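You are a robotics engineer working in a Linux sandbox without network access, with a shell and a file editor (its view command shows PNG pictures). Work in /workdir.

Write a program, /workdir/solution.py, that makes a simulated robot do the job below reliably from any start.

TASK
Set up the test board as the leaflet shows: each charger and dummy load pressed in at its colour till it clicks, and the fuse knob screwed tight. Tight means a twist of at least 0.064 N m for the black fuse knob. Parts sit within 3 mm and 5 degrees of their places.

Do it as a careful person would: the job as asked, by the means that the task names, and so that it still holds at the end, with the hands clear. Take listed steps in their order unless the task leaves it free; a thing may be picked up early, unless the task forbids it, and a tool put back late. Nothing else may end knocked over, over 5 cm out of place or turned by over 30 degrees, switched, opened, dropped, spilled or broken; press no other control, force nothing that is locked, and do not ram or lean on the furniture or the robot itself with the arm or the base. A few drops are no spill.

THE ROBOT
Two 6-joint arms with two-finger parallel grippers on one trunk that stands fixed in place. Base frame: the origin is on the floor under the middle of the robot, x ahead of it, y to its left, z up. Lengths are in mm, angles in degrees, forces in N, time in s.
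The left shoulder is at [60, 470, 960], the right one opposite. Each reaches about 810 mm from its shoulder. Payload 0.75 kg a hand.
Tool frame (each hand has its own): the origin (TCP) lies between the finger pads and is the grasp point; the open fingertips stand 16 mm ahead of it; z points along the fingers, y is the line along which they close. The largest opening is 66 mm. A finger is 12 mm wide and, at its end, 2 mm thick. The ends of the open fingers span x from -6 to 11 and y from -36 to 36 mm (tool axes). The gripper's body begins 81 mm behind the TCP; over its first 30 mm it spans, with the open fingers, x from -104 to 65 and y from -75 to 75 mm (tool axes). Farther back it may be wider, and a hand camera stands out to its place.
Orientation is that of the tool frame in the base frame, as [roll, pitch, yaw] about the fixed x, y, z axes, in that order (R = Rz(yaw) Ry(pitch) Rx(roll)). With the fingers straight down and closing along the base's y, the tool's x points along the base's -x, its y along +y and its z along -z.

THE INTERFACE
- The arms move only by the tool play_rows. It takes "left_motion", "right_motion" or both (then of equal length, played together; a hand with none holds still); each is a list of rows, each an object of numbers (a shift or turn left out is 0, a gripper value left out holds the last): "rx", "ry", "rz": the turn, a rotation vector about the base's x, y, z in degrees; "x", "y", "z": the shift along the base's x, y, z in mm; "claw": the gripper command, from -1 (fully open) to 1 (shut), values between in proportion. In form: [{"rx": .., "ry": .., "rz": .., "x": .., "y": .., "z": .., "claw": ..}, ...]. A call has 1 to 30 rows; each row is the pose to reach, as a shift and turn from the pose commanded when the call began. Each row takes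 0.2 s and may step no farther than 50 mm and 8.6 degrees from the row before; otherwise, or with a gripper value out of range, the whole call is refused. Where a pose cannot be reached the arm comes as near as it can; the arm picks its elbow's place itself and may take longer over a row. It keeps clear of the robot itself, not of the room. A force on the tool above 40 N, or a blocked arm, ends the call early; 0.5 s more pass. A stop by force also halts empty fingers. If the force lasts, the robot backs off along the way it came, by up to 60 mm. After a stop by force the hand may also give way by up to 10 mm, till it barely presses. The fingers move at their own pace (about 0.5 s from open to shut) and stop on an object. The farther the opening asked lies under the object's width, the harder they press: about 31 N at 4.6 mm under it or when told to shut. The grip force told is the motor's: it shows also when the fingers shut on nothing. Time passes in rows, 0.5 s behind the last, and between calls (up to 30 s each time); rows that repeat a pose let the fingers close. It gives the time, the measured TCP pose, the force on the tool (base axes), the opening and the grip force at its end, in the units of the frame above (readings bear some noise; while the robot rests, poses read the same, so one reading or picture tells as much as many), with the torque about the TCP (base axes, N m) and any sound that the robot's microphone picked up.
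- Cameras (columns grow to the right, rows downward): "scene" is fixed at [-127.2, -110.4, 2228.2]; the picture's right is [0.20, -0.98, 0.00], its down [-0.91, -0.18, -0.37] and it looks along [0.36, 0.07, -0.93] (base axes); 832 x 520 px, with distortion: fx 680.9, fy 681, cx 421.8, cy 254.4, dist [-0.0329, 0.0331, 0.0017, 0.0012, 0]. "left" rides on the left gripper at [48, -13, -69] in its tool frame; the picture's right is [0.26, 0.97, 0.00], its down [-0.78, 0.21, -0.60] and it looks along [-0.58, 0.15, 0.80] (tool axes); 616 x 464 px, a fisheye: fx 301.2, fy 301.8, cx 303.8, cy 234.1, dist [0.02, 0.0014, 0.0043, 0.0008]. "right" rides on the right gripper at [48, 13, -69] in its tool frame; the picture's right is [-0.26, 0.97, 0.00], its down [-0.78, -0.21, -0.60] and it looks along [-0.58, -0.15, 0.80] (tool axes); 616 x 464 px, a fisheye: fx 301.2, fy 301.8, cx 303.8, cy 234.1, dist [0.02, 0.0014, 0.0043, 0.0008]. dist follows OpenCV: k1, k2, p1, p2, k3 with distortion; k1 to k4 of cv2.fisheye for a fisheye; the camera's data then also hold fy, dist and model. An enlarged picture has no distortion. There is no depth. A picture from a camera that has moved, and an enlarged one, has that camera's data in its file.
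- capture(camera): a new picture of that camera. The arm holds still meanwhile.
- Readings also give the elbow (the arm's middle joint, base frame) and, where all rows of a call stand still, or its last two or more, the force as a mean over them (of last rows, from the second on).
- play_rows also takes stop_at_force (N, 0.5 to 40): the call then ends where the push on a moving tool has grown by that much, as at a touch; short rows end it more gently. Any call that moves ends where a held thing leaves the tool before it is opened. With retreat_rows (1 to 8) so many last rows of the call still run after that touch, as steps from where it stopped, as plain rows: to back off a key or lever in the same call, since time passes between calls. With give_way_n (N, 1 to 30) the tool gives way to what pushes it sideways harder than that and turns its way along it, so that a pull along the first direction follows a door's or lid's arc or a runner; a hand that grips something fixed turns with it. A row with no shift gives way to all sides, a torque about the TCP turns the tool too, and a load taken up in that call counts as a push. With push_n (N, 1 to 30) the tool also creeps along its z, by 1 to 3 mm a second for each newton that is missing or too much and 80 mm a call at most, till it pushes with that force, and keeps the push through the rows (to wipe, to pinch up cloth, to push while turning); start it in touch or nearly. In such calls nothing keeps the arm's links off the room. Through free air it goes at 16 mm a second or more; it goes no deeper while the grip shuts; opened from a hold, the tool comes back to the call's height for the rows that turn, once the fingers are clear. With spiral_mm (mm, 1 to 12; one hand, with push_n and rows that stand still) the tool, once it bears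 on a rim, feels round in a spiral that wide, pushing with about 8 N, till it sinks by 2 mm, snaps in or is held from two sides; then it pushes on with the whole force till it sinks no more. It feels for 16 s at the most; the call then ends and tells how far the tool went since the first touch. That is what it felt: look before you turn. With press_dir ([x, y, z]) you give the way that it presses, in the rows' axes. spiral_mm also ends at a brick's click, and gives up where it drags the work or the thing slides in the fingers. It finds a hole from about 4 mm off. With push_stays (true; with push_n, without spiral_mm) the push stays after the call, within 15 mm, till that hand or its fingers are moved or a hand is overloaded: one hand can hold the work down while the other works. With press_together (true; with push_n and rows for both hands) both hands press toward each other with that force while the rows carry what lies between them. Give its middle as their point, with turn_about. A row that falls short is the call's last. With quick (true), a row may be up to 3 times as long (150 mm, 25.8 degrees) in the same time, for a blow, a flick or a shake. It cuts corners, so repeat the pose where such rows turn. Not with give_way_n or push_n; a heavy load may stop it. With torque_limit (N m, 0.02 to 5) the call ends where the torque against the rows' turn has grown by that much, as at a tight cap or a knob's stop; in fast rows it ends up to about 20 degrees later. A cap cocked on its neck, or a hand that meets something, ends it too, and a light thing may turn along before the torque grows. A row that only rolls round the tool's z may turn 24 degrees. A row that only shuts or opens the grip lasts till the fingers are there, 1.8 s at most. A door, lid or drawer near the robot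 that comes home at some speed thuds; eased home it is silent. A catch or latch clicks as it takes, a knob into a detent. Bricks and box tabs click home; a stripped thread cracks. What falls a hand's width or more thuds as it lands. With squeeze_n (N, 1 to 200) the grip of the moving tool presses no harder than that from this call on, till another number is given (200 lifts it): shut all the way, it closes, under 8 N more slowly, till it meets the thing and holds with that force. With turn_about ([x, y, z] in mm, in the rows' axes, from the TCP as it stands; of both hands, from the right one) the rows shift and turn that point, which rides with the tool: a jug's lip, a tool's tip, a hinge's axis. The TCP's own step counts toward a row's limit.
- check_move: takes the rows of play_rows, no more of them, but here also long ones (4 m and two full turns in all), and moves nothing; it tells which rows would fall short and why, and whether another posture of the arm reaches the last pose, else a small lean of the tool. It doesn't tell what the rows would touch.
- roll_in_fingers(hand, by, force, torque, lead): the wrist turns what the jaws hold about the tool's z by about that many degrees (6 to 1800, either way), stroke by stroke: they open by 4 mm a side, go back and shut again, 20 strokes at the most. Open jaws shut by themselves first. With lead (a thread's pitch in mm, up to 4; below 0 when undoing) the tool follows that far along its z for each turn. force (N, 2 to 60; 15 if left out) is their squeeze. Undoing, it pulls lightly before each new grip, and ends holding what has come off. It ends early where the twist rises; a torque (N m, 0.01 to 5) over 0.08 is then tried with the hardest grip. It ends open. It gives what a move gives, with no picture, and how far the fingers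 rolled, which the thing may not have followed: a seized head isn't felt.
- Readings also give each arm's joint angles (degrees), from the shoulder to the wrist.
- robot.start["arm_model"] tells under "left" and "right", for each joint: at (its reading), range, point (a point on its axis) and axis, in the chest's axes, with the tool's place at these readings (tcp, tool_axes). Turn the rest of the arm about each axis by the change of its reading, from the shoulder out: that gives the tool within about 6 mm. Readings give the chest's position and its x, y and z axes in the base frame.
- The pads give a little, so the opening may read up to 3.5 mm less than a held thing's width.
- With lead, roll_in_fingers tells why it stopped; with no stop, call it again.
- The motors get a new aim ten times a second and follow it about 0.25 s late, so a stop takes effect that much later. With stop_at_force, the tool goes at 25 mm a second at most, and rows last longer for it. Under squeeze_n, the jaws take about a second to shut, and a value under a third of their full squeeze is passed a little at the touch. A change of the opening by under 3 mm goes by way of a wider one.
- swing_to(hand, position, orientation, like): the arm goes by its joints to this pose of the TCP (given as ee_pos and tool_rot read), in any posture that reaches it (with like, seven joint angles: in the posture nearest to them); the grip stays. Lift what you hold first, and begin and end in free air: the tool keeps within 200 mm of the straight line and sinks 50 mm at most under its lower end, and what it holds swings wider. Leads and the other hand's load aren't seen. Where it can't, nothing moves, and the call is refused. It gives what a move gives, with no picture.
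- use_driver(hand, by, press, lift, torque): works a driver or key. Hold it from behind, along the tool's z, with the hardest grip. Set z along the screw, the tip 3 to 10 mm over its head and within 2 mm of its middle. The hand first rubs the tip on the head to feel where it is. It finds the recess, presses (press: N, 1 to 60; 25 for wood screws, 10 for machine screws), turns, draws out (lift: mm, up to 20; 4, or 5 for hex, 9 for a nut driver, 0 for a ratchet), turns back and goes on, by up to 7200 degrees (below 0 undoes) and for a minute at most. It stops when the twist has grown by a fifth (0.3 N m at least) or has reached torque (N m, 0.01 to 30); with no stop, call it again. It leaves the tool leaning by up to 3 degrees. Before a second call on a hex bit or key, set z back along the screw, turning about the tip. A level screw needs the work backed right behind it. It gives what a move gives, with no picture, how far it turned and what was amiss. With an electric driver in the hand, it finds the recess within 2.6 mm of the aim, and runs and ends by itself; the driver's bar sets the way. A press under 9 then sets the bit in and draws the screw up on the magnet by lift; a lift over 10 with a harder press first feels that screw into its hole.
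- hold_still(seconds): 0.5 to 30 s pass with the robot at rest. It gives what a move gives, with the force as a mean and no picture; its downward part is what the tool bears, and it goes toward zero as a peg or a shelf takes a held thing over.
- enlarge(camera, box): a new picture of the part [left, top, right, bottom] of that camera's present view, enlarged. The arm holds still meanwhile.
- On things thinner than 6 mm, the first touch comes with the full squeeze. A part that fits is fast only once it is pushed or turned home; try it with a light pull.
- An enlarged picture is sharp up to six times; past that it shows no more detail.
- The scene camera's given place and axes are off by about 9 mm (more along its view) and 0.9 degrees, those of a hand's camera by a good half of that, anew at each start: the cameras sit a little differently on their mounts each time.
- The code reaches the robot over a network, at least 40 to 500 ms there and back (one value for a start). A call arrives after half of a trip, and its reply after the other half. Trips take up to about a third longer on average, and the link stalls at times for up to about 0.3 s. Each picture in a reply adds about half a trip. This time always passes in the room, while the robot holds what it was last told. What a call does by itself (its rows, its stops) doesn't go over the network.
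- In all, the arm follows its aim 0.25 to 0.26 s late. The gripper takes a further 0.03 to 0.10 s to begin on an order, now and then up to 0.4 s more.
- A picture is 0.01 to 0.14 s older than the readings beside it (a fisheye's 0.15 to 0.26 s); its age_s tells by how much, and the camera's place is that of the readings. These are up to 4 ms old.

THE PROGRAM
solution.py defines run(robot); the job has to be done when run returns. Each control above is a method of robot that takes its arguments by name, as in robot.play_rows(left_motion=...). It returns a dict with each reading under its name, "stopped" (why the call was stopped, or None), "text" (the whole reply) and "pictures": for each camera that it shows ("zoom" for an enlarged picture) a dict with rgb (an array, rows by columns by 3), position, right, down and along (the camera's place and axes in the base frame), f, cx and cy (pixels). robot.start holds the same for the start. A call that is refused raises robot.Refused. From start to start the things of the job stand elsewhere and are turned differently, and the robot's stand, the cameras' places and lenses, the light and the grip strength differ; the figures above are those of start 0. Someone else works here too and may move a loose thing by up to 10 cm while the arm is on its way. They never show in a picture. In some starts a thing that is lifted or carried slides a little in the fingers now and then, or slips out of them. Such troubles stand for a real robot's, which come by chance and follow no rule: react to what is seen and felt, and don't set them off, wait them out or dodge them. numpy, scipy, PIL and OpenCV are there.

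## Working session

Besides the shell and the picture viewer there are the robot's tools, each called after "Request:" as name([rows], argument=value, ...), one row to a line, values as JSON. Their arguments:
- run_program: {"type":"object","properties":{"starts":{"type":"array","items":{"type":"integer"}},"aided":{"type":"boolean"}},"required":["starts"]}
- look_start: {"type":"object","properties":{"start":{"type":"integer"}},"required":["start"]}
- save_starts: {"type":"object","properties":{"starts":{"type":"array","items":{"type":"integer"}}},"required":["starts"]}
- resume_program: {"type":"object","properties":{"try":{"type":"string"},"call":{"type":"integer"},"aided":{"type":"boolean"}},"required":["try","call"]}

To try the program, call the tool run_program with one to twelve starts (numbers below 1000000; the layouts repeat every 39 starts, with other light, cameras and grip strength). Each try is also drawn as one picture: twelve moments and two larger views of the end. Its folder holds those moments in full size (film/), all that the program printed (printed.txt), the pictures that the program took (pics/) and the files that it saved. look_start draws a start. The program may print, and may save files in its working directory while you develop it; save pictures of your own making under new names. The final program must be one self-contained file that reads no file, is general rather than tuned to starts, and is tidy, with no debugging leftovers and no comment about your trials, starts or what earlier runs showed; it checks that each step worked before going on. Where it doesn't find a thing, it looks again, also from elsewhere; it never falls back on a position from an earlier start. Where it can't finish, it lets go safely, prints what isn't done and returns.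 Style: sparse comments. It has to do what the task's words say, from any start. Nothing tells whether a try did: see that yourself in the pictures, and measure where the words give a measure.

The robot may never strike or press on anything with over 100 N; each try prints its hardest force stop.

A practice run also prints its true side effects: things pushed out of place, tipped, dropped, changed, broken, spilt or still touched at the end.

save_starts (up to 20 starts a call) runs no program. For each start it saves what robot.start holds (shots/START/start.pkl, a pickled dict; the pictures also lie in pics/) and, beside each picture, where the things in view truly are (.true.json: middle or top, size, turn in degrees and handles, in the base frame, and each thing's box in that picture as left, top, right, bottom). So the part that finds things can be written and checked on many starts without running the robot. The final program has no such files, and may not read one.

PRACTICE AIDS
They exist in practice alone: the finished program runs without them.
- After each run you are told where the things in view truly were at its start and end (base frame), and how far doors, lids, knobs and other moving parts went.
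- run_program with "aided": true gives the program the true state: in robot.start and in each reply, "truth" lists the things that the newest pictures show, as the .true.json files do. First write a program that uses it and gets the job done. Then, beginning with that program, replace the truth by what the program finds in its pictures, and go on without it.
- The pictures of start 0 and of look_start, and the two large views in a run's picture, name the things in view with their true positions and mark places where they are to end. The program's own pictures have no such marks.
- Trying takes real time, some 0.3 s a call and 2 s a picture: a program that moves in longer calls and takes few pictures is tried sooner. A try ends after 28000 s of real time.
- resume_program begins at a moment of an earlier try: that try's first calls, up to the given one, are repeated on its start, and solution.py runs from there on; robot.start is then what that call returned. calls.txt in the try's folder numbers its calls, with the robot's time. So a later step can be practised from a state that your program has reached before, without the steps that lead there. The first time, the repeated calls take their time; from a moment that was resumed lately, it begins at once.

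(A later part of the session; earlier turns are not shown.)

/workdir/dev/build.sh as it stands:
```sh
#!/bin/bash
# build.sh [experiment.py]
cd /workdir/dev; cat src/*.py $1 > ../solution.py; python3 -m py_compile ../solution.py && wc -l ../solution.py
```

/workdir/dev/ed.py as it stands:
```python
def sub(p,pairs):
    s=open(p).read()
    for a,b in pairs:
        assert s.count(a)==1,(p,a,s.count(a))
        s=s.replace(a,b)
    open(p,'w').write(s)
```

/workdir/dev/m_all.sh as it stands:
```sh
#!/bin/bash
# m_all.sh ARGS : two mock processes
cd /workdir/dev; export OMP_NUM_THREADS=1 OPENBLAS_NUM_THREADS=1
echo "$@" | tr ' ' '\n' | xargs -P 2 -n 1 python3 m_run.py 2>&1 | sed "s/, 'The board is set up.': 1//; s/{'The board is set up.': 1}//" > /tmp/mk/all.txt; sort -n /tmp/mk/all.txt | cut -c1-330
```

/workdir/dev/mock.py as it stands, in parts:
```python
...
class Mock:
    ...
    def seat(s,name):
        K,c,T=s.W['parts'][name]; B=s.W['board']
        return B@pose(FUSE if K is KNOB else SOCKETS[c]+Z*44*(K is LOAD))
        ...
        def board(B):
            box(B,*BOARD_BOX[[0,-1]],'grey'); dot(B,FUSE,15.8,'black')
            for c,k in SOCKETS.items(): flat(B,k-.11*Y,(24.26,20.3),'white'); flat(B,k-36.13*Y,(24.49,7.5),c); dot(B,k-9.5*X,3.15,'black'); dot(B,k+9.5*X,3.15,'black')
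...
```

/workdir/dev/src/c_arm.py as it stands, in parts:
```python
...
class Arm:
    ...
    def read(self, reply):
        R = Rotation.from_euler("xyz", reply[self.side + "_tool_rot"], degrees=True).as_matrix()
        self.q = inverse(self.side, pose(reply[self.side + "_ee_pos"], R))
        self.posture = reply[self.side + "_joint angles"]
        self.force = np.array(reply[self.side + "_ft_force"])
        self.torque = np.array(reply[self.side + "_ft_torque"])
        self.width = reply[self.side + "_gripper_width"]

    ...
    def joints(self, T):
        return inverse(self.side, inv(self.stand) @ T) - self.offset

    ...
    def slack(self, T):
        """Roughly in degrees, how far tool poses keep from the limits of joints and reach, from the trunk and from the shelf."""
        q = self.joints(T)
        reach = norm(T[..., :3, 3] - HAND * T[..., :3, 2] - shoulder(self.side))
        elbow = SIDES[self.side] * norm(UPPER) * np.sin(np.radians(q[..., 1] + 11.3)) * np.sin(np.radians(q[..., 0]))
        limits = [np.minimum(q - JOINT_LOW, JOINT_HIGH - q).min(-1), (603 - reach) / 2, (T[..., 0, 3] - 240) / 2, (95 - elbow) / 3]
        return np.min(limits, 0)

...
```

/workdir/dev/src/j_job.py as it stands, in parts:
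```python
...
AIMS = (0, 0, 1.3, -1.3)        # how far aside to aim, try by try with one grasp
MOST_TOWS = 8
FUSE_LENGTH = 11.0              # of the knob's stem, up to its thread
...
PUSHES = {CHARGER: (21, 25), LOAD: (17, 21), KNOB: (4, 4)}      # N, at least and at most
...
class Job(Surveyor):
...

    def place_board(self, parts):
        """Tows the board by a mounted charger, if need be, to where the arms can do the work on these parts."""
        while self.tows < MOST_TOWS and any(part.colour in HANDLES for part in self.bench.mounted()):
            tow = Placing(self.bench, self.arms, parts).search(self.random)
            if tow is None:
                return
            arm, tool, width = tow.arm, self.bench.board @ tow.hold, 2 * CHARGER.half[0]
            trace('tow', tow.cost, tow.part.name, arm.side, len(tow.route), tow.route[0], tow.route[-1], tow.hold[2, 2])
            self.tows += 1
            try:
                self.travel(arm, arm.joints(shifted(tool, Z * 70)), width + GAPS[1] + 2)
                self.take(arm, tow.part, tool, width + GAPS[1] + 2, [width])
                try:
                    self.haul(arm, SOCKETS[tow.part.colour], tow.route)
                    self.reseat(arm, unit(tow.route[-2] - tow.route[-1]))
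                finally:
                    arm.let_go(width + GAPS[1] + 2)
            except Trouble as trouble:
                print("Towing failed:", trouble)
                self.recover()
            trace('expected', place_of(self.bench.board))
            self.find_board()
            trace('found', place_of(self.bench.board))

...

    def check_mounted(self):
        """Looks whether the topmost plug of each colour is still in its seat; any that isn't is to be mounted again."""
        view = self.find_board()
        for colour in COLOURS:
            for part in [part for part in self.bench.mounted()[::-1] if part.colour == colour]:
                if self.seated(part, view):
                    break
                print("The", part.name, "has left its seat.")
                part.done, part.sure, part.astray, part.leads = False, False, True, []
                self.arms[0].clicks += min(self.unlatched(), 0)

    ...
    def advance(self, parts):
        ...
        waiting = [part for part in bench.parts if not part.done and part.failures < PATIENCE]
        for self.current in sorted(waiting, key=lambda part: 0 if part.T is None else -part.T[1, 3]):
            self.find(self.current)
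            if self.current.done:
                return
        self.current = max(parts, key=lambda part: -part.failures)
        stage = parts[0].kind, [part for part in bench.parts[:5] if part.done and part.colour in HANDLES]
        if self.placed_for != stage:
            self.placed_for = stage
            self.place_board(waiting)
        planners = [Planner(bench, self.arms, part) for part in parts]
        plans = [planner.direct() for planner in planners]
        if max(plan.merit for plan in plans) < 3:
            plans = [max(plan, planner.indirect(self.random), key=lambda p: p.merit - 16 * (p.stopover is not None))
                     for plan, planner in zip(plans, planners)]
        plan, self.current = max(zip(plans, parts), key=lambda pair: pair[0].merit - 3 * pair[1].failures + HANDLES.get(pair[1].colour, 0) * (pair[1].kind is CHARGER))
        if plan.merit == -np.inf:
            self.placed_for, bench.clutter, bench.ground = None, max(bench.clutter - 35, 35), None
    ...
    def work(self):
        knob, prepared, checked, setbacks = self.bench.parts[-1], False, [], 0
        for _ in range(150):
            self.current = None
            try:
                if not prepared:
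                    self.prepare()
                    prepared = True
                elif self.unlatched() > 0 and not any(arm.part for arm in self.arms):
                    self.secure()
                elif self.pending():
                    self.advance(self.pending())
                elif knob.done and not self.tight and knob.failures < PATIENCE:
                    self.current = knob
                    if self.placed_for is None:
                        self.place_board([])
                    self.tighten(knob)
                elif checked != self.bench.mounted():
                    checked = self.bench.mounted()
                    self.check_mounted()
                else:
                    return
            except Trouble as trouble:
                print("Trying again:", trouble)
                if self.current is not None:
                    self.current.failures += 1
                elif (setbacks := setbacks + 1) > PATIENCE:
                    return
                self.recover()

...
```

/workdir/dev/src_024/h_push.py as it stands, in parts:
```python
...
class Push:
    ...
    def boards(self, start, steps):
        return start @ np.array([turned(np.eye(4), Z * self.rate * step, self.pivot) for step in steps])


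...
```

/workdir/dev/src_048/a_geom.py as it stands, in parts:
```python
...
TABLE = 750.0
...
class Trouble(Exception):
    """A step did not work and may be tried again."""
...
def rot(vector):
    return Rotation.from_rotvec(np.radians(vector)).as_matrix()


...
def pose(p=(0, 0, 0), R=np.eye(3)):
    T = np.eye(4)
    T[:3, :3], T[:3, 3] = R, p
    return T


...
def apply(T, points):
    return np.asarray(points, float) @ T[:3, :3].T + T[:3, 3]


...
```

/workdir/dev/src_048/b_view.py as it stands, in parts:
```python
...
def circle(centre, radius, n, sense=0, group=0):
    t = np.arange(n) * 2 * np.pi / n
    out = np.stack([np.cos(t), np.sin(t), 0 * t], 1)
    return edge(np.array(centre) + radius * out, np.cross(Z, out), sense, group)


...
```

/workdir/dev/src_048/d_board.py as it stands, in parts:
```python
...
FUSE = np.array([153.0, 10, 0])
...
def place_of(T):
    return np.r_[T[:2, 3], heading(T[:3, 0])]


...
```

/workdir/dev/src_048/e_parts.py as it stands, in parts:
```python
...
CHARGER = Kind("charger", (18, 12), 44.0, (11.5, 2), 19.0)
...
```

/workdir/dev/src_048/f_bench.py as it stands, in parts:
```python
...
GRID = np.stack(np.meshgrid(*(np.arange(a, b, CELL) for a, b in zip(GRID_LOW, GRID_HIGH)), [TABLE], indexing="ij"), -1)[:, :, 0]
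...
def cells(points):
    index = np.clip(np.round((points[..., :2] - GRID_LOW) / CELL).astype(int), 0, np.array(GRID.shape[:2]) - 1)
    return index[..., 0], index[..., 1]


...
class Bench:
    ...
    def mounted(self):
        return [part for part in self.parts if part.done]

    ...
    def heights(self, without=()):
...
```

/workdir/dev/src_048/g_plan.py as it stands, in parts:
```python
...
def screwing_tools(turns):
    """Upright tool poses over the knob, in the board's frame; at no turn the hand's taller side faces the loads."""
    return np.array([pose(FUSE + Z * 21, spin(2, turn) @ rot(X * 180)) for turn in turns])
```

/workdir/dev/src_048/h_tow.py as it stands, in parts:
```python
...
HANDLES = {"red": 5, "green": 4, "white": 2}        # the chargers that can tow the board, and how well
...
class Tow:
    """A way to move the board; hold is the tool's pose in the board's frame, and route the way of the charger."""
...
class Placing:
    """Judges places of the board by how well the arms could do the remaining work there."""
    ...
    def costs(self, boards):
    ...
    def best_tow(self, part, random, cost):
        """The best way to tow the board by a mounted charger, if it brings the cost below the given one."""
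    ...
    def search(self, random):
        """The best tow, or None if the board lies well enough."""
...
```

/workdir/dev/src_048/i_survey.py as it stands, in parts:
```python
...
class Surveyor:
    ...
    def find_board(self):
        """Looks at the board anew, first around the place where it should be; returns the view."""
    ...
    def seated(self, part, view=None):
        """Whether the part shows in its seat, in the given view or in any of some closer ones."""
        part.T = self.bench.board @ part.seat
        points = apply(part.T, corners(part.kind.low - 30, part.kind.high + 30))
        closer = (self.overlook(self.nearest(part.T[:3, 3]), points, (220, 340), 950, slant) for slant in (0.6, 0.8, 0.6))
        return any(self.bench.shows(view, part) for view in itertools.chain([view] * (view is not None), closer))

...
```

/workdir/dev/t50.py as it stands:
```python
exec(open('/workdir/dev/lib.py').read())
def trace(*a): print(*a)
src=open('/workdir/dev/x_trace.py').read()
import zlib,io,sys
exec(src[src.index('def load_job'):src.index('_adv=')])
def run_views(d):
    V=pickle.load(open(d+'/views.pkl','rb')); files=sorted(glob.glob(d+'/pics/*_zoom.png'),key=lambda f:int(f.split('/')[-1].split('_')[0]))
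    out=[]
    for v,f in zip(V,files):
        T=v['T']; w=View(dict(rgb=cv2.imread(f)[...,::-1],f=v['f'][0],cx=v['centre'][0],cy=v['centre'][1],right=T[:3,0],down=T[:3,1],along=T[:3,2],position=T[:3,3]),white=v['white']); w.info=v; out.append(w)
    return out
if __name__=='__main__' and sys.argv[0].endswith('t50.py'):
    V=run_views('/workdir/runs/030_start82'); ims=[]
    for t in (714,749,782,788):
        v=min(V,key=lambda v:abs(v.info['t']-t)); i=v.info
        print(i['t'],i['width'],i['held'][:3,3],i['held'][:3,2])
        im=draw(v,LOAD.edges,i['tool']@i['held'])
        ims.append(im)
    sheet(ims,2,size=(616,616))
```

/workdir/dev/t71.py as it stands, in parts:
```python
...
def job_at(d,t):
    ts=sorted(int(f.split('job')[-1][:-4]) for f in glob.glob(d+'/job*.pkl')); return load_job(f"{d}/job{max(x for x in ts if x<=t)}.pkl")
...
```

```bash
cd /workdir/dev; cat src/h_tow.py; tail -42 /tmp/mk/18/trace.txt | cut -c1-160; grep -n "cost\|tow" /tmp/mk/18/trace.txt; echo; grep -n -A40 "gripped black" /tmp/mk/22/trace.txt | cut -c1-160 | head -50; grep -n "turn\|twist" mock.py
```

```text
# ---------------------------------------------------------------- moving the board

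BOARD_RIM = rectangle((0, 0, 0), BOARD_HALF, 0, 16)[:, :3]
HANDLES = {"red": 5, "green": 4, "white": 2}        # the chargers that can tow the board, and how well
FEET = 172.0                    # from the board's middle to the feet at either end
MOST_TWIST = 8.0                # N m that towing may ask of an arm's waist


def towed(boards, handle, points):
    """The board's poses when a point of it is drawn a short way; the feet at the other end trail behind."""
    feet = -X * FEET * np.sign(handle[0])
    yaw = heading(points - (boards @ np.r_[feet, 1])[..., :3]) - heading(handle - feet)
    return board_pose(np.concatenate([(points - spin(2, yaw) @ handle)[..., :2], yaw[..., None]], -1))


def towing_force(boards, handle, way):
    """Roughly what it takes to draw that point along the directions way."""
    axis = boards[..., :3, 0]
    along = (way * axis).sum(-1, keepdims=True)
    return 4200 / (FEET + abs(handle[0])) * (way - along * axis) + 11 * (along + np.tanh(3 * along)) * axis


@dataclass
class Tow:
    """A way to move the board; hold is the tool's pose in the board's frame, and route the way of the charger."""
    cost: float
    part: Part = None
    arm: Arm = None
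    hold: np.ndarray = None
    route: np.ndarray = None


class Placing:
    """Judges places of the board by how well the arms could do the remaining work there."""

    def __init__(self, bench, arms, parts):
        self.bench, self.arms, self.parts = bench, arms, parts
        self.needs = [self.ways(part) for part in parts]
        self.screwing = screwing_tools((-40, -20, 0, 20, 40))
        heights = bench.heights(["board"] + bench.mounted())
        self.relief, self.free = Relief(heights, (10,), 8), ndimage.distance_transform_edt(heights < TABLE + 3) * CELL

    def holds(self, part, usable, neighbours):
        """The tool poses, in the board's frame, that hold a seated part and keep clear of its neighbours."""
        grasps, board = self.bench.grasps[part.kind], self.bench.board
        heights = np.zeros(GRID.shape[:2], np.float32)
        for other in sorted(neighbours, key=lambda other: other.seat[2, 3]):
            body = apply(board @ other.seat, other.kind.body)
            heights[footprint(body)] = body[:, 2].max()
        k = np.unique(np.c_[grasps.width, grasps.lean, grasps.held[:, 1, :2].round()][usable], axis=0, return_index=True)[1]
        tools = part.seat @ grasps.turns[::3 if part.kind is KNOB else 1, None] @ grasps.holding[usable][k]
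        clear = np.zeros(tools.shape[:2], bool)
        for j, width in enumerate(grasps.width[usable][k]):
            clear[:, j] = Relief(heights, (2,)).room(board @ tools[:, j], hand_points(width + GAPS[1])) > 0
        return tools[clear]

    def ways(self, part):
        """How the part could be brought to its seat, as (arm, tool poses, added cost)."""
        grasps, found = self.bench.grasps[part.kind], []
        cleared = copy.copy(self.bench)
        cleared.parts = [other for other in self.bench.parts if other.done or not other.sunk]
        picks = Planner(cleared, self.arms, part).picks
        neighbours = [other for other in self.bench.parts[:5 if part.kind is CHARGER else 10] if other is not part]
        laid = (grasps.lean > 35) & (grasps.lean < 50) & (grasps.width == 2 * part.kind.half[0])
        for arm in self.arms:
            for usable, cost in ((picks[arm][0] > 0.5, 0), (laid, 4 if part.kind is CHARGER else 9)):
                found.append((arm, self.holds(part, usable & grasps.fits, neighbours), cost))
        return sorted((way for way in found if len(way[1])), key=lambda way: way[2])

    def costs(self, boards):
        def cost(slack):
            return 0.25 * np.clip(11 - slack, 0, None) + (slack < 4) * (20 + 0.5 * (4 - slack))
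        total = np.min([cost(np.sort(arm.slack(boards[:, None] @ self.screwing))[:, 2]) for arm in self.arms], 0) * 2
        for part, ways in zip(self.parts, self.needs):
            best = np.full(len(boards), 500.0)
            for arm, tools, extra in ways:
                open_ = best > extra
                best[open_] = np.minimum(best[open_], extra + cost(arm.slack(boards[open_, None] @ tools).max(1)))
            beside = (np.linalg.inv(boards) @ np.r_[apply(part.T, part.kind.middle), 1])[:, :2]
            total += best + np.interp(norm(np.clip(np.abs(beside) - BOARD_HALF, 0, None)), (40, 150), (1 if part.sunk else 3 + 8 * part.failures, 0))
        return total

    def routes(self, handle, random, count=500, steps=30, step=15.0):
        """Ways with one bend for a point of the board: directions, board poses, and how far the board has room."""
        first, bend, corner = random.uniform((-180, -110, 0), (180, 110, 16), (count, 3)).T[..., None]
        ways = spin(2, first + bend * (np.arange(steps) > corner))[..., 0]
        boards = [np.tile(self.bench.board, (count, 1, 1))]
        for k in range(1, steps):
            boards.append(towed(boards[-1], handle, (boards[-1] @ np.r_[handle, 1])[:, :3] + step * ways[:, k]))
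        boards = np.stack(boards, 1)
        room = self.free[cells(BOARD_RIM @ np.swapaxes(boards[..., :3, :3], -1, -2) + boards[..., None, :3, 3])]
        return ways, boards, np.minimum.accumulate(np.all(room >= np.minimum(room[0, 0] - 2, 18), -1), 1)

    def best_tow(self, part, random, cost):
        """The best way to tow the board by a mounted charger, if it brings the cost below the given one."""
        handle, grasps = SOCKETS[part.colour], self.bench.grasps[CHARGER]
        holds = self.holds(part, grasps.fits & (grasps.width == 2 * CHARGER.half[0]), [p for p in self.bench.mounted() if p is not part])
        ways, boards, roomy = self.routes(handle, random)
        points = (boards @ np.r_[handle, 1])[..., :3]
        slack = np.zeros((len(self.arms),) + roomy.shape + (len(holds),))
        for own, arm in zip(slack, self.arms):
            twist = np.abs(np.cross(points - shoulder(arm.side), towing_force(boards, handle, ways))[..., 2]) / 1000
            able = np.minimum.accumulate(roomy & (twist < MOST_TWIST), 1)
            own[able] = np.minimum(arm.slack(boards[able][:, None] @ holds), arm.slack(pose(Z * 50) @ self.bench.board @ holds) + 4)
        slack = np.minimum.accumulate(slack, 2)
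        route, end = np.nonzero(slack.max((0, 3), initial=0)[:, 2:].T > 4)[::-1]
        if not len(route):
            return Tow(cost)
        places = np.c_[points[route, end + 2, :2] / 20, heading(boards[route, end + 2, :3, 0]) / 4].round()
        distinct = np.unique(places, axis=0, return_index=True)[1]
        route, end = route[distinct], end[distinct] + 2
        costs = self.costs(boards[route, end]) + 5 + 0.15 * end
        for k in [k for k in np.argsort(costs)[:40] if costs[k] < cost]:
            own = slack[:, route[k], end[k]]
            merit = np.where(own > 4, np.minimum(own, 12) - 10 * holds[:, 2, 2], 0)
            for side, hold in zip(*np.unravel_index(np.argsort(-merit, None)[:min(4, np.sum(own > 4))], own.shape)):
                if self.relief.room(boards[route[k], :end[k] + 1] @ holds[hold], hand_points(44)).min() > 0:
                    return Tow(costs[k], part, self.arms[side], holds[hold], points[route[k], :end[k] + 1])
        return Tow(cost)

    def search(self, random):
        """The best tow, or None if the board lies well enough."""
        best = Tow(self.costs(self.bench.board[None])[0])
        trace('cost now', best.cost)
        for part in self.bench.mounted():
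            if part.kind is CHARGER and part.colour in HANDLES and best.cost > 7:
                best = min(best, self.best_tow(part, random, best.cost), key=lambda tow: tow.cost)
        return best if best.part else None
594 seat 0.95 285 [-0.18 0.08 -0.02] [-0.01 0.04 0. ]
596 hover 0.89 [-1.16 0.08 5.48] [-21.92 56.4 52.74 -51.04 66.37 94.85]
598 in [-0.21 -0.23 -4.8 ]
599 down 8 [-0.19 -0.23 -7.9 ]
614 hover 1.89 [-0.27 -0.23 -7. ] [-21.91 57.08 53.97 -51.86 64.9 96.28]
615 in [ -0.23 -0.23 -15.2 ]
616 down 15.00 [-0.22 -0.23 -9.8 ]
618 pressed 4 False
618 home False [ -0.21 -0.23 -11. ]
618 TROUBLE the black knob did not go home
624 --- advance wall 10 cpu 11
626 held black knob 0.95 285 [-0.12 -0.06 0.15] [-0.09 0.11 0.11]
626 seat 0.95 285 [-0.14 0.05 0.08] [ 0.01 0.02 -0.03]
632 hover 0.72 [-1.37 0.42 4.29] [-21.87 56.62 52.62 -51.29 66.39 94.98]
634 in [-0.13 -0.09 -3.93]
635 down 8 [-0.15 -0.09 -9.53]
649 hover 0.95 [-0.21 -0.1 -8.43] [-21.91 57.21 53.98 -51.91 64.82 96.4 ]
650 in [ -0.19 -0.1 -15.33]
651 down 15.00 [ -0.19 -0.1 -11.93]
653 pressed 4 False
653 home False [ -0.18 -0.09 -13.93]
658 TROUBLE the knob is out of reach
663 cost now 68.54
663 TROUBLE the knob is out of reach
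663 cost now 68.54
663 TROUBLE the knob is out of reach
663 cost now 68.54
663 TROUBLE the knob is out of reach
663 cost now 68.54
663 TROUBLE the knob is out of reach
663 cost now 68.54
663 TROUBLE the knob is out of reach
663 cost now 68.54
663 TROUBLE the knob is out of reach
663 cost now 68.54
663 TROUBLE the knob is out of reach
663 cost now 68.54
663 TROUBLE the knob is out of reach
663 cost now 68.54
663 TROUBLE the knob is out of reach
663 cost now 68.54
663 TROUBLE the knob is out of reach
15:126 cost now 155.27
16:126 tow 91.73 red charger left 19 [385.53 -85.06 795. ] [265.25 143.34 795. ] -0.91
22:166 cost now 83.87
36:201 cost now 83.31
63:279 cost now 83.31
82:344 cost now 78.86
143:522 cost now 77.79
175:663 cost now 68.54
177:663 cost now 68.54
179:663 cost now 68.54
181:663 cost now 68.54
183:663 cost now 68.54
185:663 cost now 68.54
187:663 cost now 68.54
189:663 cost now 68.54
191:663 cost now 68.54
193:663 cost now 68.54

143:515 gripped black knob right 0.24 25.00 (26 26) [21.23 56.25 51.52 -1.11 60.08 5.48]
144-515 plan 12 10.69 False
145-523 held black knob 0.95 285 [-0.15 0.18 -0. ] [-12.52 -0.03 -58.31]
146-523 seat 0.95 285 [0.09 0.03 0.1 ] [ 0. -0.02 0.03]
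147-525 hover 0.50 [0.66 1.87 5.42] [ 62.73 20.29 107.57 -12.5 44.39 54.59]
148-526 in [ 0.11 0.21 -4.89]
149-528 down 8 [ 0.11 0.21 -7.59]
150-542 hover 2.81 [ 0.09 0.31 -6.59] [ 62.79 21.43 108.6 -13.12 42.21 55.34]
151-544 in [ 0.09 0.3 -15.19]
152-545 down 15.00 [ 0.09 0.3 -14.49]
153-547 pressed 4 False
154-547 home False [ 0.09 0.3 -12.89]
155-554 knob 0.95 144 [ 0.03 0.1 -25.87] 84 right
156-568 TROUBLE the knob did not get tight
157-576 knob 0.95 144 [ 0.13 0.08 -26.05] 84 right
158-590 TROUBLE the knob did not get tight
159-597 knob 0.95 144 [ 0.09 0.04 -25.93] 84 right
160-610 TROUBLE the knob did not get tight
161-618 knob 0.95 144 [ 0.24 0.05 -26.16] 84 right
162-632 TROUBLE the knob did not get tight
163-639 knob 0.95 144 [ 0.16 0.08 -25.91] 84 right
164-653 TROUBLE the knob did not get tight
165-660 knob 0.95 144 [ 0.26 0.03 -26.09] 84 right
166-673 TROUBLE the knob did not get tight
167-681 knob 0.95 144 [ 0.24 0.06 -25.89] 84 right
168-695 TROUBLE the knob did not get tight
169-702 knob 0.95 144 [ 0.15 0.1 -26.01] 84 right
170-715 TROUBLE the knob did not get tight
171-723 knob 0.95 144 [ 0.23 0.07 -26.1 ] 84 right
172-736 TROUBLE the knob did not get tight
173-744 knob 0.95 144 [ 0.18 0.15 -26.13] 84 right
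174-757 TROUBLE the knob did not get tight
175-765 knob 0.95 144 [ 0.21 0.22 -25.82] 84 right
176-778 TROUBLE the knob did not get tight
177-786 knob 0.95 144 [ 0.02 0.07 -25.88] 84 right
178-799 TROUBLE the knob did not get tight
22:    return out
25:    if os.path.exists(f): return np.load(f)
36:    g=(x>front)&(x<back)&(y>lo)&(y<hi); np.save(f,g); return g
42:        st=pickle.load(open(f'/workdir/shots/{lay}/start.pkl','rb')); s.start=st; s.q={}; s.cmd={}; s.w={}; s.off={}; s.cam={}; s.hold={}; s.time=0; s.calls=0; s.pics=0; s.snapped=set(); s.turn=0; s.hits=[]; s.events=dict(events); s.squeeze=200; s.carried=0
47:        s.heard=[]; s.twist=0
49:    def tool(s,side): return forward(side,s.q[side]+s.off[side])
54:            r[side+'_ft_force']=[0,0,0]; r[side+'_ft_torque']=[0,0,s.twist]; r[side+'_gripper_width']=s.w[side]-(1 if s.hold[side] else 0); r[side+'_grip_force']=0; r[side+'_joint angles']=[0]*7
55:        return r
57:        s.step(hand,inverse(hand,pose(position,Rotation.from_euler('xyz',orientation,degrees=True).as_matrix())),None); return s.reply()
58:    def hold_still(s,seconds): return s.reply()
61:        return B@pose(FUSE if K is KNOB else SOCKETS[c]+Z*44*(K is LOAD))
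64:        if s.tool_now[2,3]>1010: return
92:                s.turn+=q[5]-old[5]; s.twist=.15 if s.turn>735 else .01; s.turn=min(s.turn,736); s.W['parts'][h[0]][2]=shifted(S,Z*4*(1-s.turn/736)); h[1]=inv(s.tool(side))@s.W['parts'][h[0]][2]
95:                    p0,p1=apply(inv(S)@T0,K.tip),apply(e,K.tip); ok=inside or norm((p0+(p1-p0)*np.clip(p0[2]/max(p0[2]-p1[2],1e-6),0,1))[:2])<(2 if K is KNOB else 1.4); floor=(4*(1-s.turn/736) if K is KNOB else 0) if ok else K.stem
101:                if up and s.events.get(s.carried)=='slip': s.drop(side,40); return 'the held thing has left the hand'
102:                if up and s.events.get(s.carried)=='slide': h[1]=turned(shifted(h[1],Z*3),Y*6,PAD)
111:                        w=(K.high-K.low)[k]; y=unit(H[1,:3]*(1,1,0)) @ H[:3,:3].T if K is KNOB else H[:3,k]*np.sign(H[1,k]); H=turned(H,turn_onto(y,Y),PAD); H[1,3]-=apply(H,K.middle)[1]; s.hold[side]=[n,H]
117:        M={k:m for k,m in (('left',left_motion),('right',right_motion)) if m}; T0={k:forward(k,s.cmd[k]) for k in M}; s.twist=0
124:                if stop: return s.reply(stop)
125:        s.time+=.8; return s.reply()
130:        def pic(T,rgb,m=1): return dict(rgb=rgb,f=f*m,cx=size[0]*m/2-.5,cy=size[1]*m/2-.5,position=T[:3,3],right=T[:3,0],down=T[:3,1],along=T[:3,2])
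133:        out=s.reply(); out['pictures']['zoom']=pic(forward(camera,s.q[camera])@told,im); s.last=im; return out
155:                if sunk: return
177:        return im
182:    return job
```

```bash
cd /workdir/dev; cat t106.py; grep "cost now\| tow " ../runs/040_start213/trace.txt; cat > t109.py <<'E'
exec(open('/workdir/dev/t71.py').read().split("if sys.argv[0]")[0])
d=sys.argv[1]; ims=[]
for t in sys.argv[2:]:
    job=job_at(d,int(t)); H=job.bench.heights()
    im=cv2.applyColorMap(np.clip((H-TABLE)*2.2,0,255).astype(np.uint8),cv2.COLORMAP_VIRIDIS)
    T=np.tile(pose(R=rot(X*180)),GRID.shape[:2]+(1,1)); T[...,:3,3]=GRID+Z*66
    for arm,c in zip(job.arms,((255,255,255),(0,0,255))):
        T[...,:3,:3]=(job.bench.board@screwing_tools([0])[0])[:3,:3]
        m=((arm.slack(T)>1.5)&(arm.slack(pose(Z*50)@T)>0)).astype(np.uint8); cv2.drawContours(im,cv2.findContours(m,cv2.RETR_LIST,cv2.CHAIN_APPROX_NONE)[0],-1,c,1)
        tools=job.bench.board@screwing_tools(np.arange(42,-43,-12)); print(arm.side,arm.slack(tools),arm.joints(tools[3]))
    i,j=cells(apply(job.bench.board,FUSE)); cv2.circle(im,(int(j),int(i)),5,(0,0,255),-1); print(place_of(job.bench.board),apply(job.bench.board,FUSE))
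    ims.append(im[::-1,::-1][50:,80:-80])
cv2.imwrite('/workdir/v/a.png',np.hstack(ims))
E
python3 t109.py /tmp/mk/18 120 700
```

```text
exec(open('/workdir/dev/t71.py').read().split("if sys.argv[0]")[0])
d=glob.glob('/workdir/runs/'+sys.argv[1])[0]; job=job_at(d,int(sys.argv[2])); b=job.bench; part=b.parts[int(sys.argv[3])]
print(part.T,b.clutter)
H=b.heights(); im=cv2.applyColorMap(np.clip((H-TABLE)*2,0,255).astype(np.uint8),cv2.COLORMAP_JET)[50:450,100:750][::-1,::-1]
V=run_views(d); t=[]
for v in V[2:4]:
    t.append(TopView(v,TABLE,(100,-600),(900,700),2.0).rgb[::-1,::-1,::-1])
cv2.imwrite('/workdir/v/a.png',np.vstack([np.hstack([im,(b.bare[...,None]*np.uint8(120)+b.seen[...,None]*np.uint8((0,0,120)))[50:450,100:750][::-1,::-1]]),np.hstack(t)]))
P=Planner(b,job.arms,part); g=P.grasps
for a in job.arms:
    m=P.picks[a][0]; print(a.side,[(int(l),round(float(x),1)) for l,x in zip(g.lean,m) if x>-99])
for k in range(10): t0=time.time(); p=P.indirect(job.random); print(p.merit,p.stopover is not None and p.stopover[:3,3],time.time()-t0)
232 cost now 155.70
232 tow 95.18 red charger left 19 [387.55 -89.83 795. ] [267.27 138.57 795. ] -0.91
294 cost now 88.94
354 cost now 88.44
510 cost now 88.44
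633 cost now 84.44
950 cost now 84.39
950 tow 82.39 green charger left 3 [504.23 99.28 795. ] [506.58 129.19 795. ] -0.98
1000 cost now 77.09
1000 tow 62.47 red charger right 20 [269.16 141.73 795. ] [ 277.4 -143.15 795. ] -0.91
1081 cost now 11.81
left [-51.33 -51.33 -51.33 -51.33 -51.33 -51.33 -51.33 -51.33] [-34.11  74.15  11.31  -0.    94.54 107.88]
right [-98.5 -98.5 -98.5 -98.5 -98.5 -98.5 -98.5 -98.5] [  43.13   74.69   11.31   -0.     94.   -174.88]
[518.03 -14.03  32.01] [642.46  75.56 795.  ]
left [-12.69 -12.69 -12.69 -12.69 -12.69 -12.69 -12.69 -12.69] [-35.87  73.58  11.31  -0.    95.11 145.53]
right [-82.15 -82.15 -82.15 -82.15 -82.15 -82.15 -82.15 -82.15] [  48.63   74.52   11.31   -0.     94.17 -129.97]
[412.78 114.06  -7.4 ] [565.79 104.28 795.  ]
```

View /workdir/v/a.png

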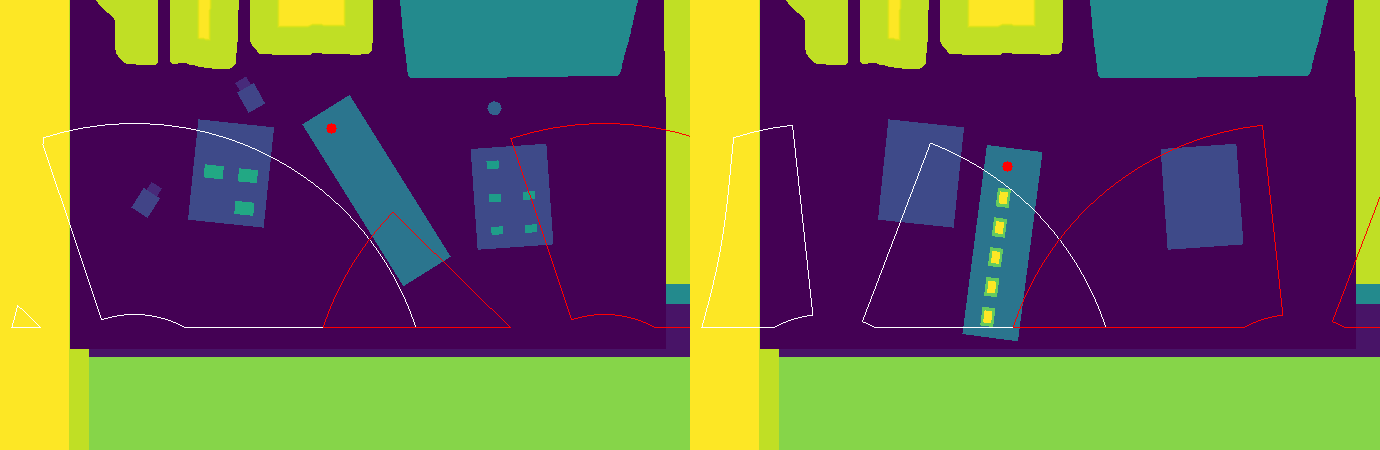

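```bash
cd /workdir/dev; PYTHONPATH=. python3 - <<'E'
from ed import sub
sub('src/h_tow.py',[
('''    """A way to move the board; hold is the tool's pose in the board's frame, and route the way of the charger."""
    cost: float
    part: Part = None
    arm: Arm = None
    hold: np.ndarray = None
    route: np.ndarray = None
''','''    """A way to move the board to the pose goal; hold is the tool's pose in the board's frame, and route the way of the charger."""
    cost: float
    part: Part
    arm: Arm
    hold: np.ndarray
    route: np.ndarray
    goal: np.ndarray
'''),
("""        self.screwing = screwing_tools""","""        self.handles = [part for part in bench.mounted() if part.kind is CHARGER and part.colour in HANDLES]
        self.screwing = screwing_tools"""),
("def routes(self, handle, random,","def routes(self, start, handle, random,"),
("np.tile(self.bench.board, (count, 1, 1))","np.tile(start, (count, 1, 1))"),
('''    def best_tow(self, part, random, cost):
        """The best way to tow the board by a mounted charger, if it brings the cost below the given one."""''',
'''    def best_tow(self, start, part, random, judge, cost):
        """The way to tow the board by a mounted charger that the judge finds cheapest, if it is below the given cost."""'''),
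("pose(Z * 50) @ self.bench.board @ holds","pose(Z * 50) @ start @ holds"),
("""        if not len(route):
            return Tow(cost)""","""        if not len(route):
            return None"""),
("costs = self.costs(boards[route, end]) + 5","costs = judge(boards[route, end]) + 5"),
("""points[route[k], :end[k] + 1])
        return Tow(cost)
""","""points[route[k], :end[k] + 1], boards[route[k], end[k]])
        return None

    def improve(self, start, random, cost):
        best = None
        for part in self.handles if cost > 7 else ():
            best = self.best_tow(start, part, random, self.costs, best.cost if best else cost) or best
        return best
"""),
('''        """The best tow, or None if the board lies well enough."""
        best = Tow(self.costs(self.bench.board[None])[0])
        trace('cost now', best.cost)
        for part in self.bench.mounted():
            if part.kind is CHARGER and part.colour in HANDLES and best.cost > 7:
                best = min(best, self.best_tow(part, random, best.cost), key=lambda tow: tow.cost)
        return best if best.part else None
''','''        """The best tow, or else one that opens the way for a good second one; None if the board lies well enough."""
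        board = self.bench.board
        cost = self.costs(board[None])[0]
        trace('cost now', cost)
        best = self.improve(board, random, cost)
        for part in np.resize(self.handles, 10) if best is None and cost > 22 else ():
            first = self.best_tow(board, part, random, lambda boards: random.uniform(0, 200, len(boards)), np.inf)
            second = first and self.improve(first.goal, random, cost - 12)
            if second:
                best, cost = first, second.cost + 12
                trace('two-step', cost)
        return best
'''),
])
sub('src/j_job.py',[
("""            self.find_board()
            raise Trouble("the knob was not seen in its holder")""","""            if not self.seated(knob, self.find_board()):
                self.write_off(knob)
                self.screwed, self.twists = 0, []
            raise Trouble("the knob was not seen in its holder")"""),
("""                print("The", part.name, "has left its seat.")
                part.done, part.sure, part.astray, part.leads = False, False, True, []
""","""                self.write_off(part)
"""),
("""    def check_mounted(self):""","""    def write_off(self, part):
        print("The", part.name, "has left its seat.")
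        part.done, part.sure, part.astray, part.leads = False, False, True, []

    def check_mounted(self):"""),
])
E
sed -i 's/write_off/mark_unseated/' src/j_job.py; ./build.sh x_trace.py; cat > t110.py <<'E'
exec(open('/workdir/dev/t71.py').read().split("if sys.argv[0]")[0])
d=sys.argv[1]
trace=print
for t in sys.argv[2:]:
    job=job_at(d,int(t))
    for k in range(4):
        t0=time.time(); tow=Placing(job.bench,job.arms,[p for p in job.bench.parts if not p.done and not p.held]).search(job.random)
        print(t,tow and (tow.part.name,tow.arm.side,tow.route[0],tow.route[-1]),round(time.time()-t0,1))
E
python3 t110.py /tmp/mk/18 200 700
```

```text
2223 ../solution.py
cost now 155.2726192200694Traceback (most recent call last):
  File "/workdir/dev/t110.py", line 7, in <module>
    t0=time.time(); tow=Placing(job.bench,job.arms,[p for p in job.bench.parts if not p.done and not p.held]).search(job.random)
                        ~~~~~~~~~~~~~~~~~~~~~~~~~~~~~~~~~~~~~~~~~~~~~~~~~~~~~~~~~~~~~~~~~~~~~~~~~~~~~~~~~~~~~~~~~~~~^^^^^^^^^^^^
  File "/workdir/dev/src/h_tow.py", line 135, in search
    best = self.improve(board, random, cost)
  File "/workdir/dev/src/h_tow.py", line 127, in improve
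    best = self.best_tow(start, part, random, self.costs, best.cost if best else cost) or best
           ~~~~~~~~~~~~~^^^^^^^^^^^^^^^^^^^^^^^^^^^^^^^^^^^^^^^^^^^^^^^^^^^^^^^^^^^^^^
  File "/workdir/dev/src/h_tow.py", line 101, in best_tow
    ways, boards, roomy = self.routes(handle, random)
                          ~~~~~~~~~~~^^^^^^^^^^^^^^^^
TypeError: Placing.routes() missing 1 required positional argument: 'random'
```

```bash
cd /workdir/dev; sed -i 's/self.routes(handle, random)/self.routes(start, handle, random)/' src/h_tow.py; ./build.sh x_trace.py; python3 t110.py /tmp/mk/18 280 700
```

```text
2223 ../solution.py
cost now 83.31218890495569
two-step 32.63216653858527
two-step 23.38772630958455
280 ('green charger', 'left', array([503.32, 112.39, 795.  ]), array([510.97,  37.78, 795.  ])) 6.5
cost now 83.31218890495569
two-step 34.59910118410291
two-step 30.75
280 ('white charger', 'left', array([324.82, 135.57, 795.  ]), array([390.92, -30.21, 795.  ])) 6.9
cost now 83.31218890495569
two-step 35.37037964980077
280 ('white charger', 'left', array([324.82, 135.57, 795.  ]), array([385.2 ,  31.86, 795.  ])) 6.7
cost now 83.31218890495569
two-step 31.643989886992966
two-step 30.45
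280 ('white charger', 'left', array([324.82, 135.57, 795.  ]), array([342.1 , -13.43, 795.  ])) 7.0
cost now 68.53510128896968
two-step 18.2
700 ('green charger', 'left', array([503.32, 112.39, 795.  ]), array([503.8 ,  52.39, 795.  ])) 3.1
cost now 68.53510128896968
700 None 4.7
cost now 68.53510128896968
two-step 18.2
700 ('green charger', 'left', array([503.32, 112.39, 795.  ]), array([509.41,  52.7 , 795.  ])) 2.4
cost now 68.53510128896968
two-step 19.726486813456688
two-step 17.695852715808467
700 ('red charger', 'left', array([265.32, 143.29, 795.  ]), array([290.17, -34.98, 795.  ])) 4.4
```

```bash
cd /workdir/dev; time ./m_all.sh $(seq 0 38) | cut -c1-150; grep -c two-step /tmp/mk/*/trace.txt | grep -v ":0"; for i in $(seq 0 38); do echo -n "$i: "; grep "cost now\| tow " /tmp/mk/$i/trace.txt | awk '/cost/{printf "%d ",$4; next}{printf "[%s] ",$4}'; echo; done
```

```text
0 OK  cpu 14 t 787 pics 53 tows 2 grips 16  {'black knob could not be lined up': 1}
1 OK  cpu 25 t 818 pics 56 tows 3 grips 17  {'black knob could not be lined up': 1}
2 OK  cpu 10 t 660 pics 45 tows 1 grips 13  
3 OK  cpu 14 t 761 pics 58 tows 1 grips 16  {'black knob did not go home': 1}
4 OK  cpu 17 t 786 pics 50 tows 3 grips 16  
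5 OK  cpu 13 t 758 pics 55 tows 1 grips 15  {'black knob could not be lined up': 1}
6 OK  cpu 11 t 643 pics 47 tows 1 grips 14 {'block': 6} 
7 OK  cpu 14 t 894 pics 59 tows 2 grips 17 {'table': 21, 'block': 6} {'black knob did not go home': 2, 'black knob could not be lined up': 2, 'black k
8 OK  cpu 33 t 952 pics 61 tows 7 grips 22 {'table': 7} 
9 OK  cpu 10 t 720 pics 51 tows 0 grips 13  {'black knob could not be lined up': 3}
10 OK  cpu 11 t 751 pics 51 tows 1 grips 14  {'black knob could not be lined up': 3}
11 OK  cpu 11 t 673 pics 49 tows 1 grips 14  
12 OK  cpu 13 t 717 pics 50 tows 1 grips 14  {'black knob could not be lined up': 2}
13 OK  cpu 10 t 667 pics 49 tows 1 grips 14  
14 OK  cpu 13 t 691 pics 48 tows 3 grips 15  
15 OK  cpu 23 t 978 pics 60 tows 5 grips 20  
16 OK  cpu 12 t 741 pics 57 tows 1 grips 14  {'black knob could not be lined up': 1, 'black knob keeps shifting between fingers': 2}
17 OK  cpu 13 t 774 pics 57 tows 1 grips 16  {'black knob did not go home': 1}
18 OK  cpu 22 t 858 pics 56 tows 4 grips 18  {'black knob could not be lined up': 1}
19 OK  cpu 10 t 679 pics 49 tows 1 grips 14  
20 OK  cpu 12 t 754 pics 52 tows 1 grips 15  
21 OK  cpu 12 t 805 pics 56 tows 1 grips 15  {'black knob did not go home': 4, 'black knob did not find its hole': 1}
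22 BAD cpu 10 t 812 pics 55 tows 1 grips 13  {'knob did not get tight': 12, 'Not done: knob is not tight': 1}
23 OK  cpu 20 t 705 pics 50 tows 2 grips 15  
24 OK  cpu 12 t 709 pics 51 tows 1 grips 15  
25 OK  cpu 10 t 708 pics 50 tows 0 grips 13  {'black knob could not be lined up': 3}
26 OK  cpu 13 t 833 pics 54 tows 3 grips 17  
27 OK  cpu 10 t 615 pics 45 tows 1 grips 13  
28 OK  cpu 9 t 631 pics 46 tows 1 grips 13  {'seat of red load was not where it should be': 1}
29 OK  cpu 19 t 724 pics 51 tows 3 grips 16 {'clutter': 13} {'there is no way to mount blue charger': 2}
30 OK  cpu 13 t 784 pics 55 tows 1 grips 15  {'black knob did not go home': 1, 'black knob could not be lined up': 1, 'black knob did not find its hol
31 OK  cpu 11 t 674 pics 50 tows 1 grips 14  
32 OK  cpu 21 t 931 pics 64 tows 2 grips 18  {'black knob did not go home': 3}
33 OK  cpu 12 t 744 pics 52 tows 1 grips 14  {'black knob could not be lined up': 3}
34 OK  cpu 11 t 674 pics 48 tows 1 grips 14  {'there is no way to mount blue charger': 1}
35 OK  cpu 10 t 688 pics 48 tows 1 grips 14 {'table': 7} 
36 OK  cpu 12 t 726 pics 52 tows 1 grips 15  
37 OK  cpu 9 t 713 pics 48 tows 1 grips 13  {'black knob could not be lined up': 3}
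38 OK  cpu 11 t 720 pics 54 tows 1 grips 15 {'table': 8} {'black knob could not be lined up': 1}
/tmp/mk/15/trace.txt:7
/tmp/mk/18/trace.txt:1
/tmp/mk/23/trace.txt:1
/tmp/mk/32/trace.txt:1
/tmp/mk/8/trace.txt:2
0: 104 [red] 18 17 [green] 9 1 1 0 
1: 313 [red] 86 [red] 44 43 37 [green] 8 0 0 
2: 41 [red] 5 5 5 1 0 
3: 66 [green] 12 12 8 0 0 
4: 430 [red] 123 123 [green] 17 13 [red] 6 2 0 
5: 110 [green] 14 8 4 0 0 
6: 144 [green] 8 8 4 0 0 
7: 143 [red] 19 19 [green] 13 9 9 
8: 112 [green] 80 [green] 116 [green] 74 [green] 107 [green] 39 39 [white] 32 27 18 [white] 9 9 
9: 7 7 0 0 
10: 36 [red] 8 8 4 0 0 
11: 29 [red] 10 10 10 1 1 
12: 25 24 [green] 4 4 0 0 
13: 23 [red] 9 9 4 0 0 
14: 110 [green] 30 27 [white] 14 13 [green] 4 0 0 
15: 210 [green] 236 [green] 153 [green] 216 [green] 127 123 [white] 12 8 0 0 
16: 178 [green] 8 8 4 0 0 
17: 25 [green] 12 12 8 0 0 
18: 155 [red] 83 83 [red] 85 [green] 17 13 9 9 [white] 0 
19: 74 [green] 5 5 5 0 0 
20: 217 [red] 12 12 8 0 0 
21: 283 [green] 9 9 9 9 9 
22: 24 [green] 4 4 4 0 0 
23: 148 148 143 [green] 202 [red] 5 1 0 
24: 46 [white] 13 9 5 1 0 
25: 8 7 7 1 0 
26: 160 [red] 109 [red] 60 [red] 14 14 10 2 0 
27: 28 [green] 8 8 8 0 0 
28: 55 [green] 5 5 5 1 0 
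29: 77 [red] 30 30 [green] 22 18 [white] 8 4 0 0 0 
30: 31 [red] 8 8 8 0 0 
31: 98 [green] 8 8 4 0 0 
32: 93 [green] 122 [green] 22 22 16 9 9 
33: 167 [green] 8 8 8 0 0 
34: 81 [green] 8 8 4 4 0 0 
35: 34 [green] 6 6 1 1 
36: 39 [red] 12 12 7 1 0 
37: 38 [green] 4 4 4 0 0 
38: 83 [green] 13 13 13 9 9 
real	4m42.410s
user	8m48.638s
sys	0m12.816s
```

```bash
cd /workdir/dev; PYTHONPATH=. python3 - <<'E'
from ed import sub
sub('src/h_tow.py',[
('''    def search(self, random):
        """The best tow, or else one that opens the way for a good second one; None if the board lies well enough."""
        board = self.bench.board
''','''    def search(self, random, stuck):
        """The best tow, or as a last resort one that opens the way for a good second one; None if the board lies well enough."""
        board, last_resort = self.bench.board, stuck or len(self.handles) == len(HANDLES)
'''),
("if best is None and cost > 22 else ()","if best is None and last_resort and cost > 22 else ()"),
])
sub('src/j_job.py',[
("def place_board(self, parts):","def place_board(self, parts, stuck):"),
(".search(self.random)",".search(self.random, stuck)"),
("""            self.placed_for = stage
            self.place_board(waiting)""","""            stuck, self.placed_for = self.placed_for is None, stage
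            self.place_board(waiting, stuck)"""),
("self.place_board([])","self.place_board([], True)"),
("MOST_TOWS = 8","MOST_TOWS = 10"),
])
E
./build.sh x_trace.py; ./m_all.sh 8 15 18 23 32 1| cut -c1-250;  for i in 8 15 18 23 32 1; do echo -n "$i: "; grep "cost now\| tow " /tmp/mk/$i/trace.txt | awk '/cost/{printf "%d ",$4; next}{printf "[%s] ",$4}'; echo; done; df -h /workdir | tail -1; du -sh /workdir/runs; tail -5 ../solution.py
```

```text
2223 ../solution.py
1 OK  cpu 17 t 934 pics 62 tows 3 grips 18 {'black knob': 1} {'black knob could not be lined up': 3, 'black knob did not find its hole': 1}
8 OK  cpu 15 t 936 pics 59 tows 3 grips 17  {'seat of red load was not where it should be': 1, 'black knob could not be lined up': 2, 'black knob did not go home': 1}
15 OK  cpu 12 t 811 pics 53 tows 1 grips 15  
18 OK  cpu 31 t 897 pics 57 tows 3 grips 17  {'black knob could not be lined up': 2, 'black knob did not go home': 1, 'black knob did not find its hole': 1, 'knob is out of reach': 1}
23 OK  cpu 14 t 708 pics 50 tows 2 grips 15  
32 OK  cpu 15 t 852 pics 61 tows 2 grips 18  
8: 112 [green] 80 80 [white] 27 [green] 18 18 10 0 
15: 210 206 [white] 13 9 1 0 
18: 155 [red] 83 83 83 78 77 68 [green] 99 [green] 0 
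23: 148 148 143 [green] 223 [white] 5 1 0 
32: 93 88 [red] 85 [green] 15 15 9 9 
1: 313 [red] 86 [red] 44 43 37 [green] 8 0 0 
/dev/vda        252G  3.1G   79G   4% /
1.4G	/workdir/runs
Arm.play=_p
_last=[None]; _r2=Arm.read
def _r3(self,reply):
    _last[0]=reply if self.side+'_joint angles' in reply else None; _r2(self,reply)
Arm.read=_r3
```

```bash
cd /workdir/dev; grep "cost now\| tow \|two-step\|found" /tmp/mk/18/trace.txt; sed -i 's/search(job.random)/search(job.random,False)/' t110.py; python3 t110.py /tmp/mk/18 280 350 530
```

```text
126 cost now 155.27
126 tow 91.73 red charger left 19 [385.53 -85.06 795. ] [265.25 143.34 795. ] -0.91
166 found [412.78 114.06 -7.4 ]
166 cost now 83.87
201 cost now 83.31
279 cost now 83.31
356 cost now 78.86
531 cost now 77.79
771 cost now 68.54
771 two-step 18.20
771 tow 7.59 green charger left 5 [503.32 112.39 795. ] [504.71 53.75 795. ] -0.83
798 found [416.32 74.59 -19.57]
798 cost now 99.32
798 tow 6.24 green charger right 9 [504.47 53.87 795. ] [462.92 -58.71 795. ] -0.83
836 found [392.52 -1.94 -45.27]
836 cost now 0.00
cost now 83.31218890495569
two-step 32.63216653858527
two-step 23.38772630958455
280 ('green charger', 'left', array([503.32, 112.39, 795.  ]), array([510.97,  37.78, 795.  ])) 6.1
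cost now 83.31218890495569
two-step 34.59910118410291
two-step 30.75
280 ('white charger', 'left', array([324.82, 135.57, 795.  ]), array([390.92, -30.21, 795.  ])) 6.4
cost now 83.31218890495569
two-step 35.37037964980077
280 ('white charger', 'left', array([324.82, 135.57, 795.  ]), array([385.2 ,  31.86, 795.  ])) 6.4
cost now 83.31218890495569
two-step 31.643989886992966
two-step 30.45
280 ('white charger', 'left', array([324.82, 135.57, 795.  ]), array([342.1 , -13.43, 795.  ])) 6.2
cost now 78.86123440814558
350 None 6.1
cost now 78.86123440814558
two-step 31.135780823933096
two-step 28.366623769506027
350 ('white charger', 'left', array([324.82, 135.57, 795.  ]), array([445.59, -79.62, 795.  ])) 6.1
cost now 78.86123440814558
350 None 6.3
cost now 78.86123440814558
two-step 26.707377215697548
350 ('red charger', 'right', array([265.32, 143.29, 795.  ]), array([ 279.06, -137.56,  795.  ])) 6.0
cost now 78.86123440814558
two-step 18.785791156824185
530 ('green charger', 'left', array([503.32, 112.39, 795.  ]), array([520.19,  41.75, 795.  ])) 2.2
cost now 78.86123440814558
two-step 26.45
530 ('red charger', 'left', array([265.32, 143.29, 795.  ]), array([282.22, -50.97, 795.  ])) 4.4
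cost now 78.86123440814558
two-step 27.679190116989844
two-step 18.833652396544082
530 ('green charger', 'left', array([503.32, 112.39, 795.  ]), array([511.3 ,  37.87, 795.  ])) 3.2
cost now 78.86123440814558
two-step 74.47667009613212
530 ('white charger', 'left', array([324.82, 135.57, 795.  ]), array([388.95,  34.14, 795.  ])) 4.5
```

```bash
cd /workdir/dev; sed -i 's/np.resize(self.handles, 10)/np.resize(self.handles, 21)/' src/h_tow.py; ./build.sh x_trace.py; rm -rf ../runs/046_*/pics ../runs/047_*/pics
```

```text
2223 ../solution.py
```

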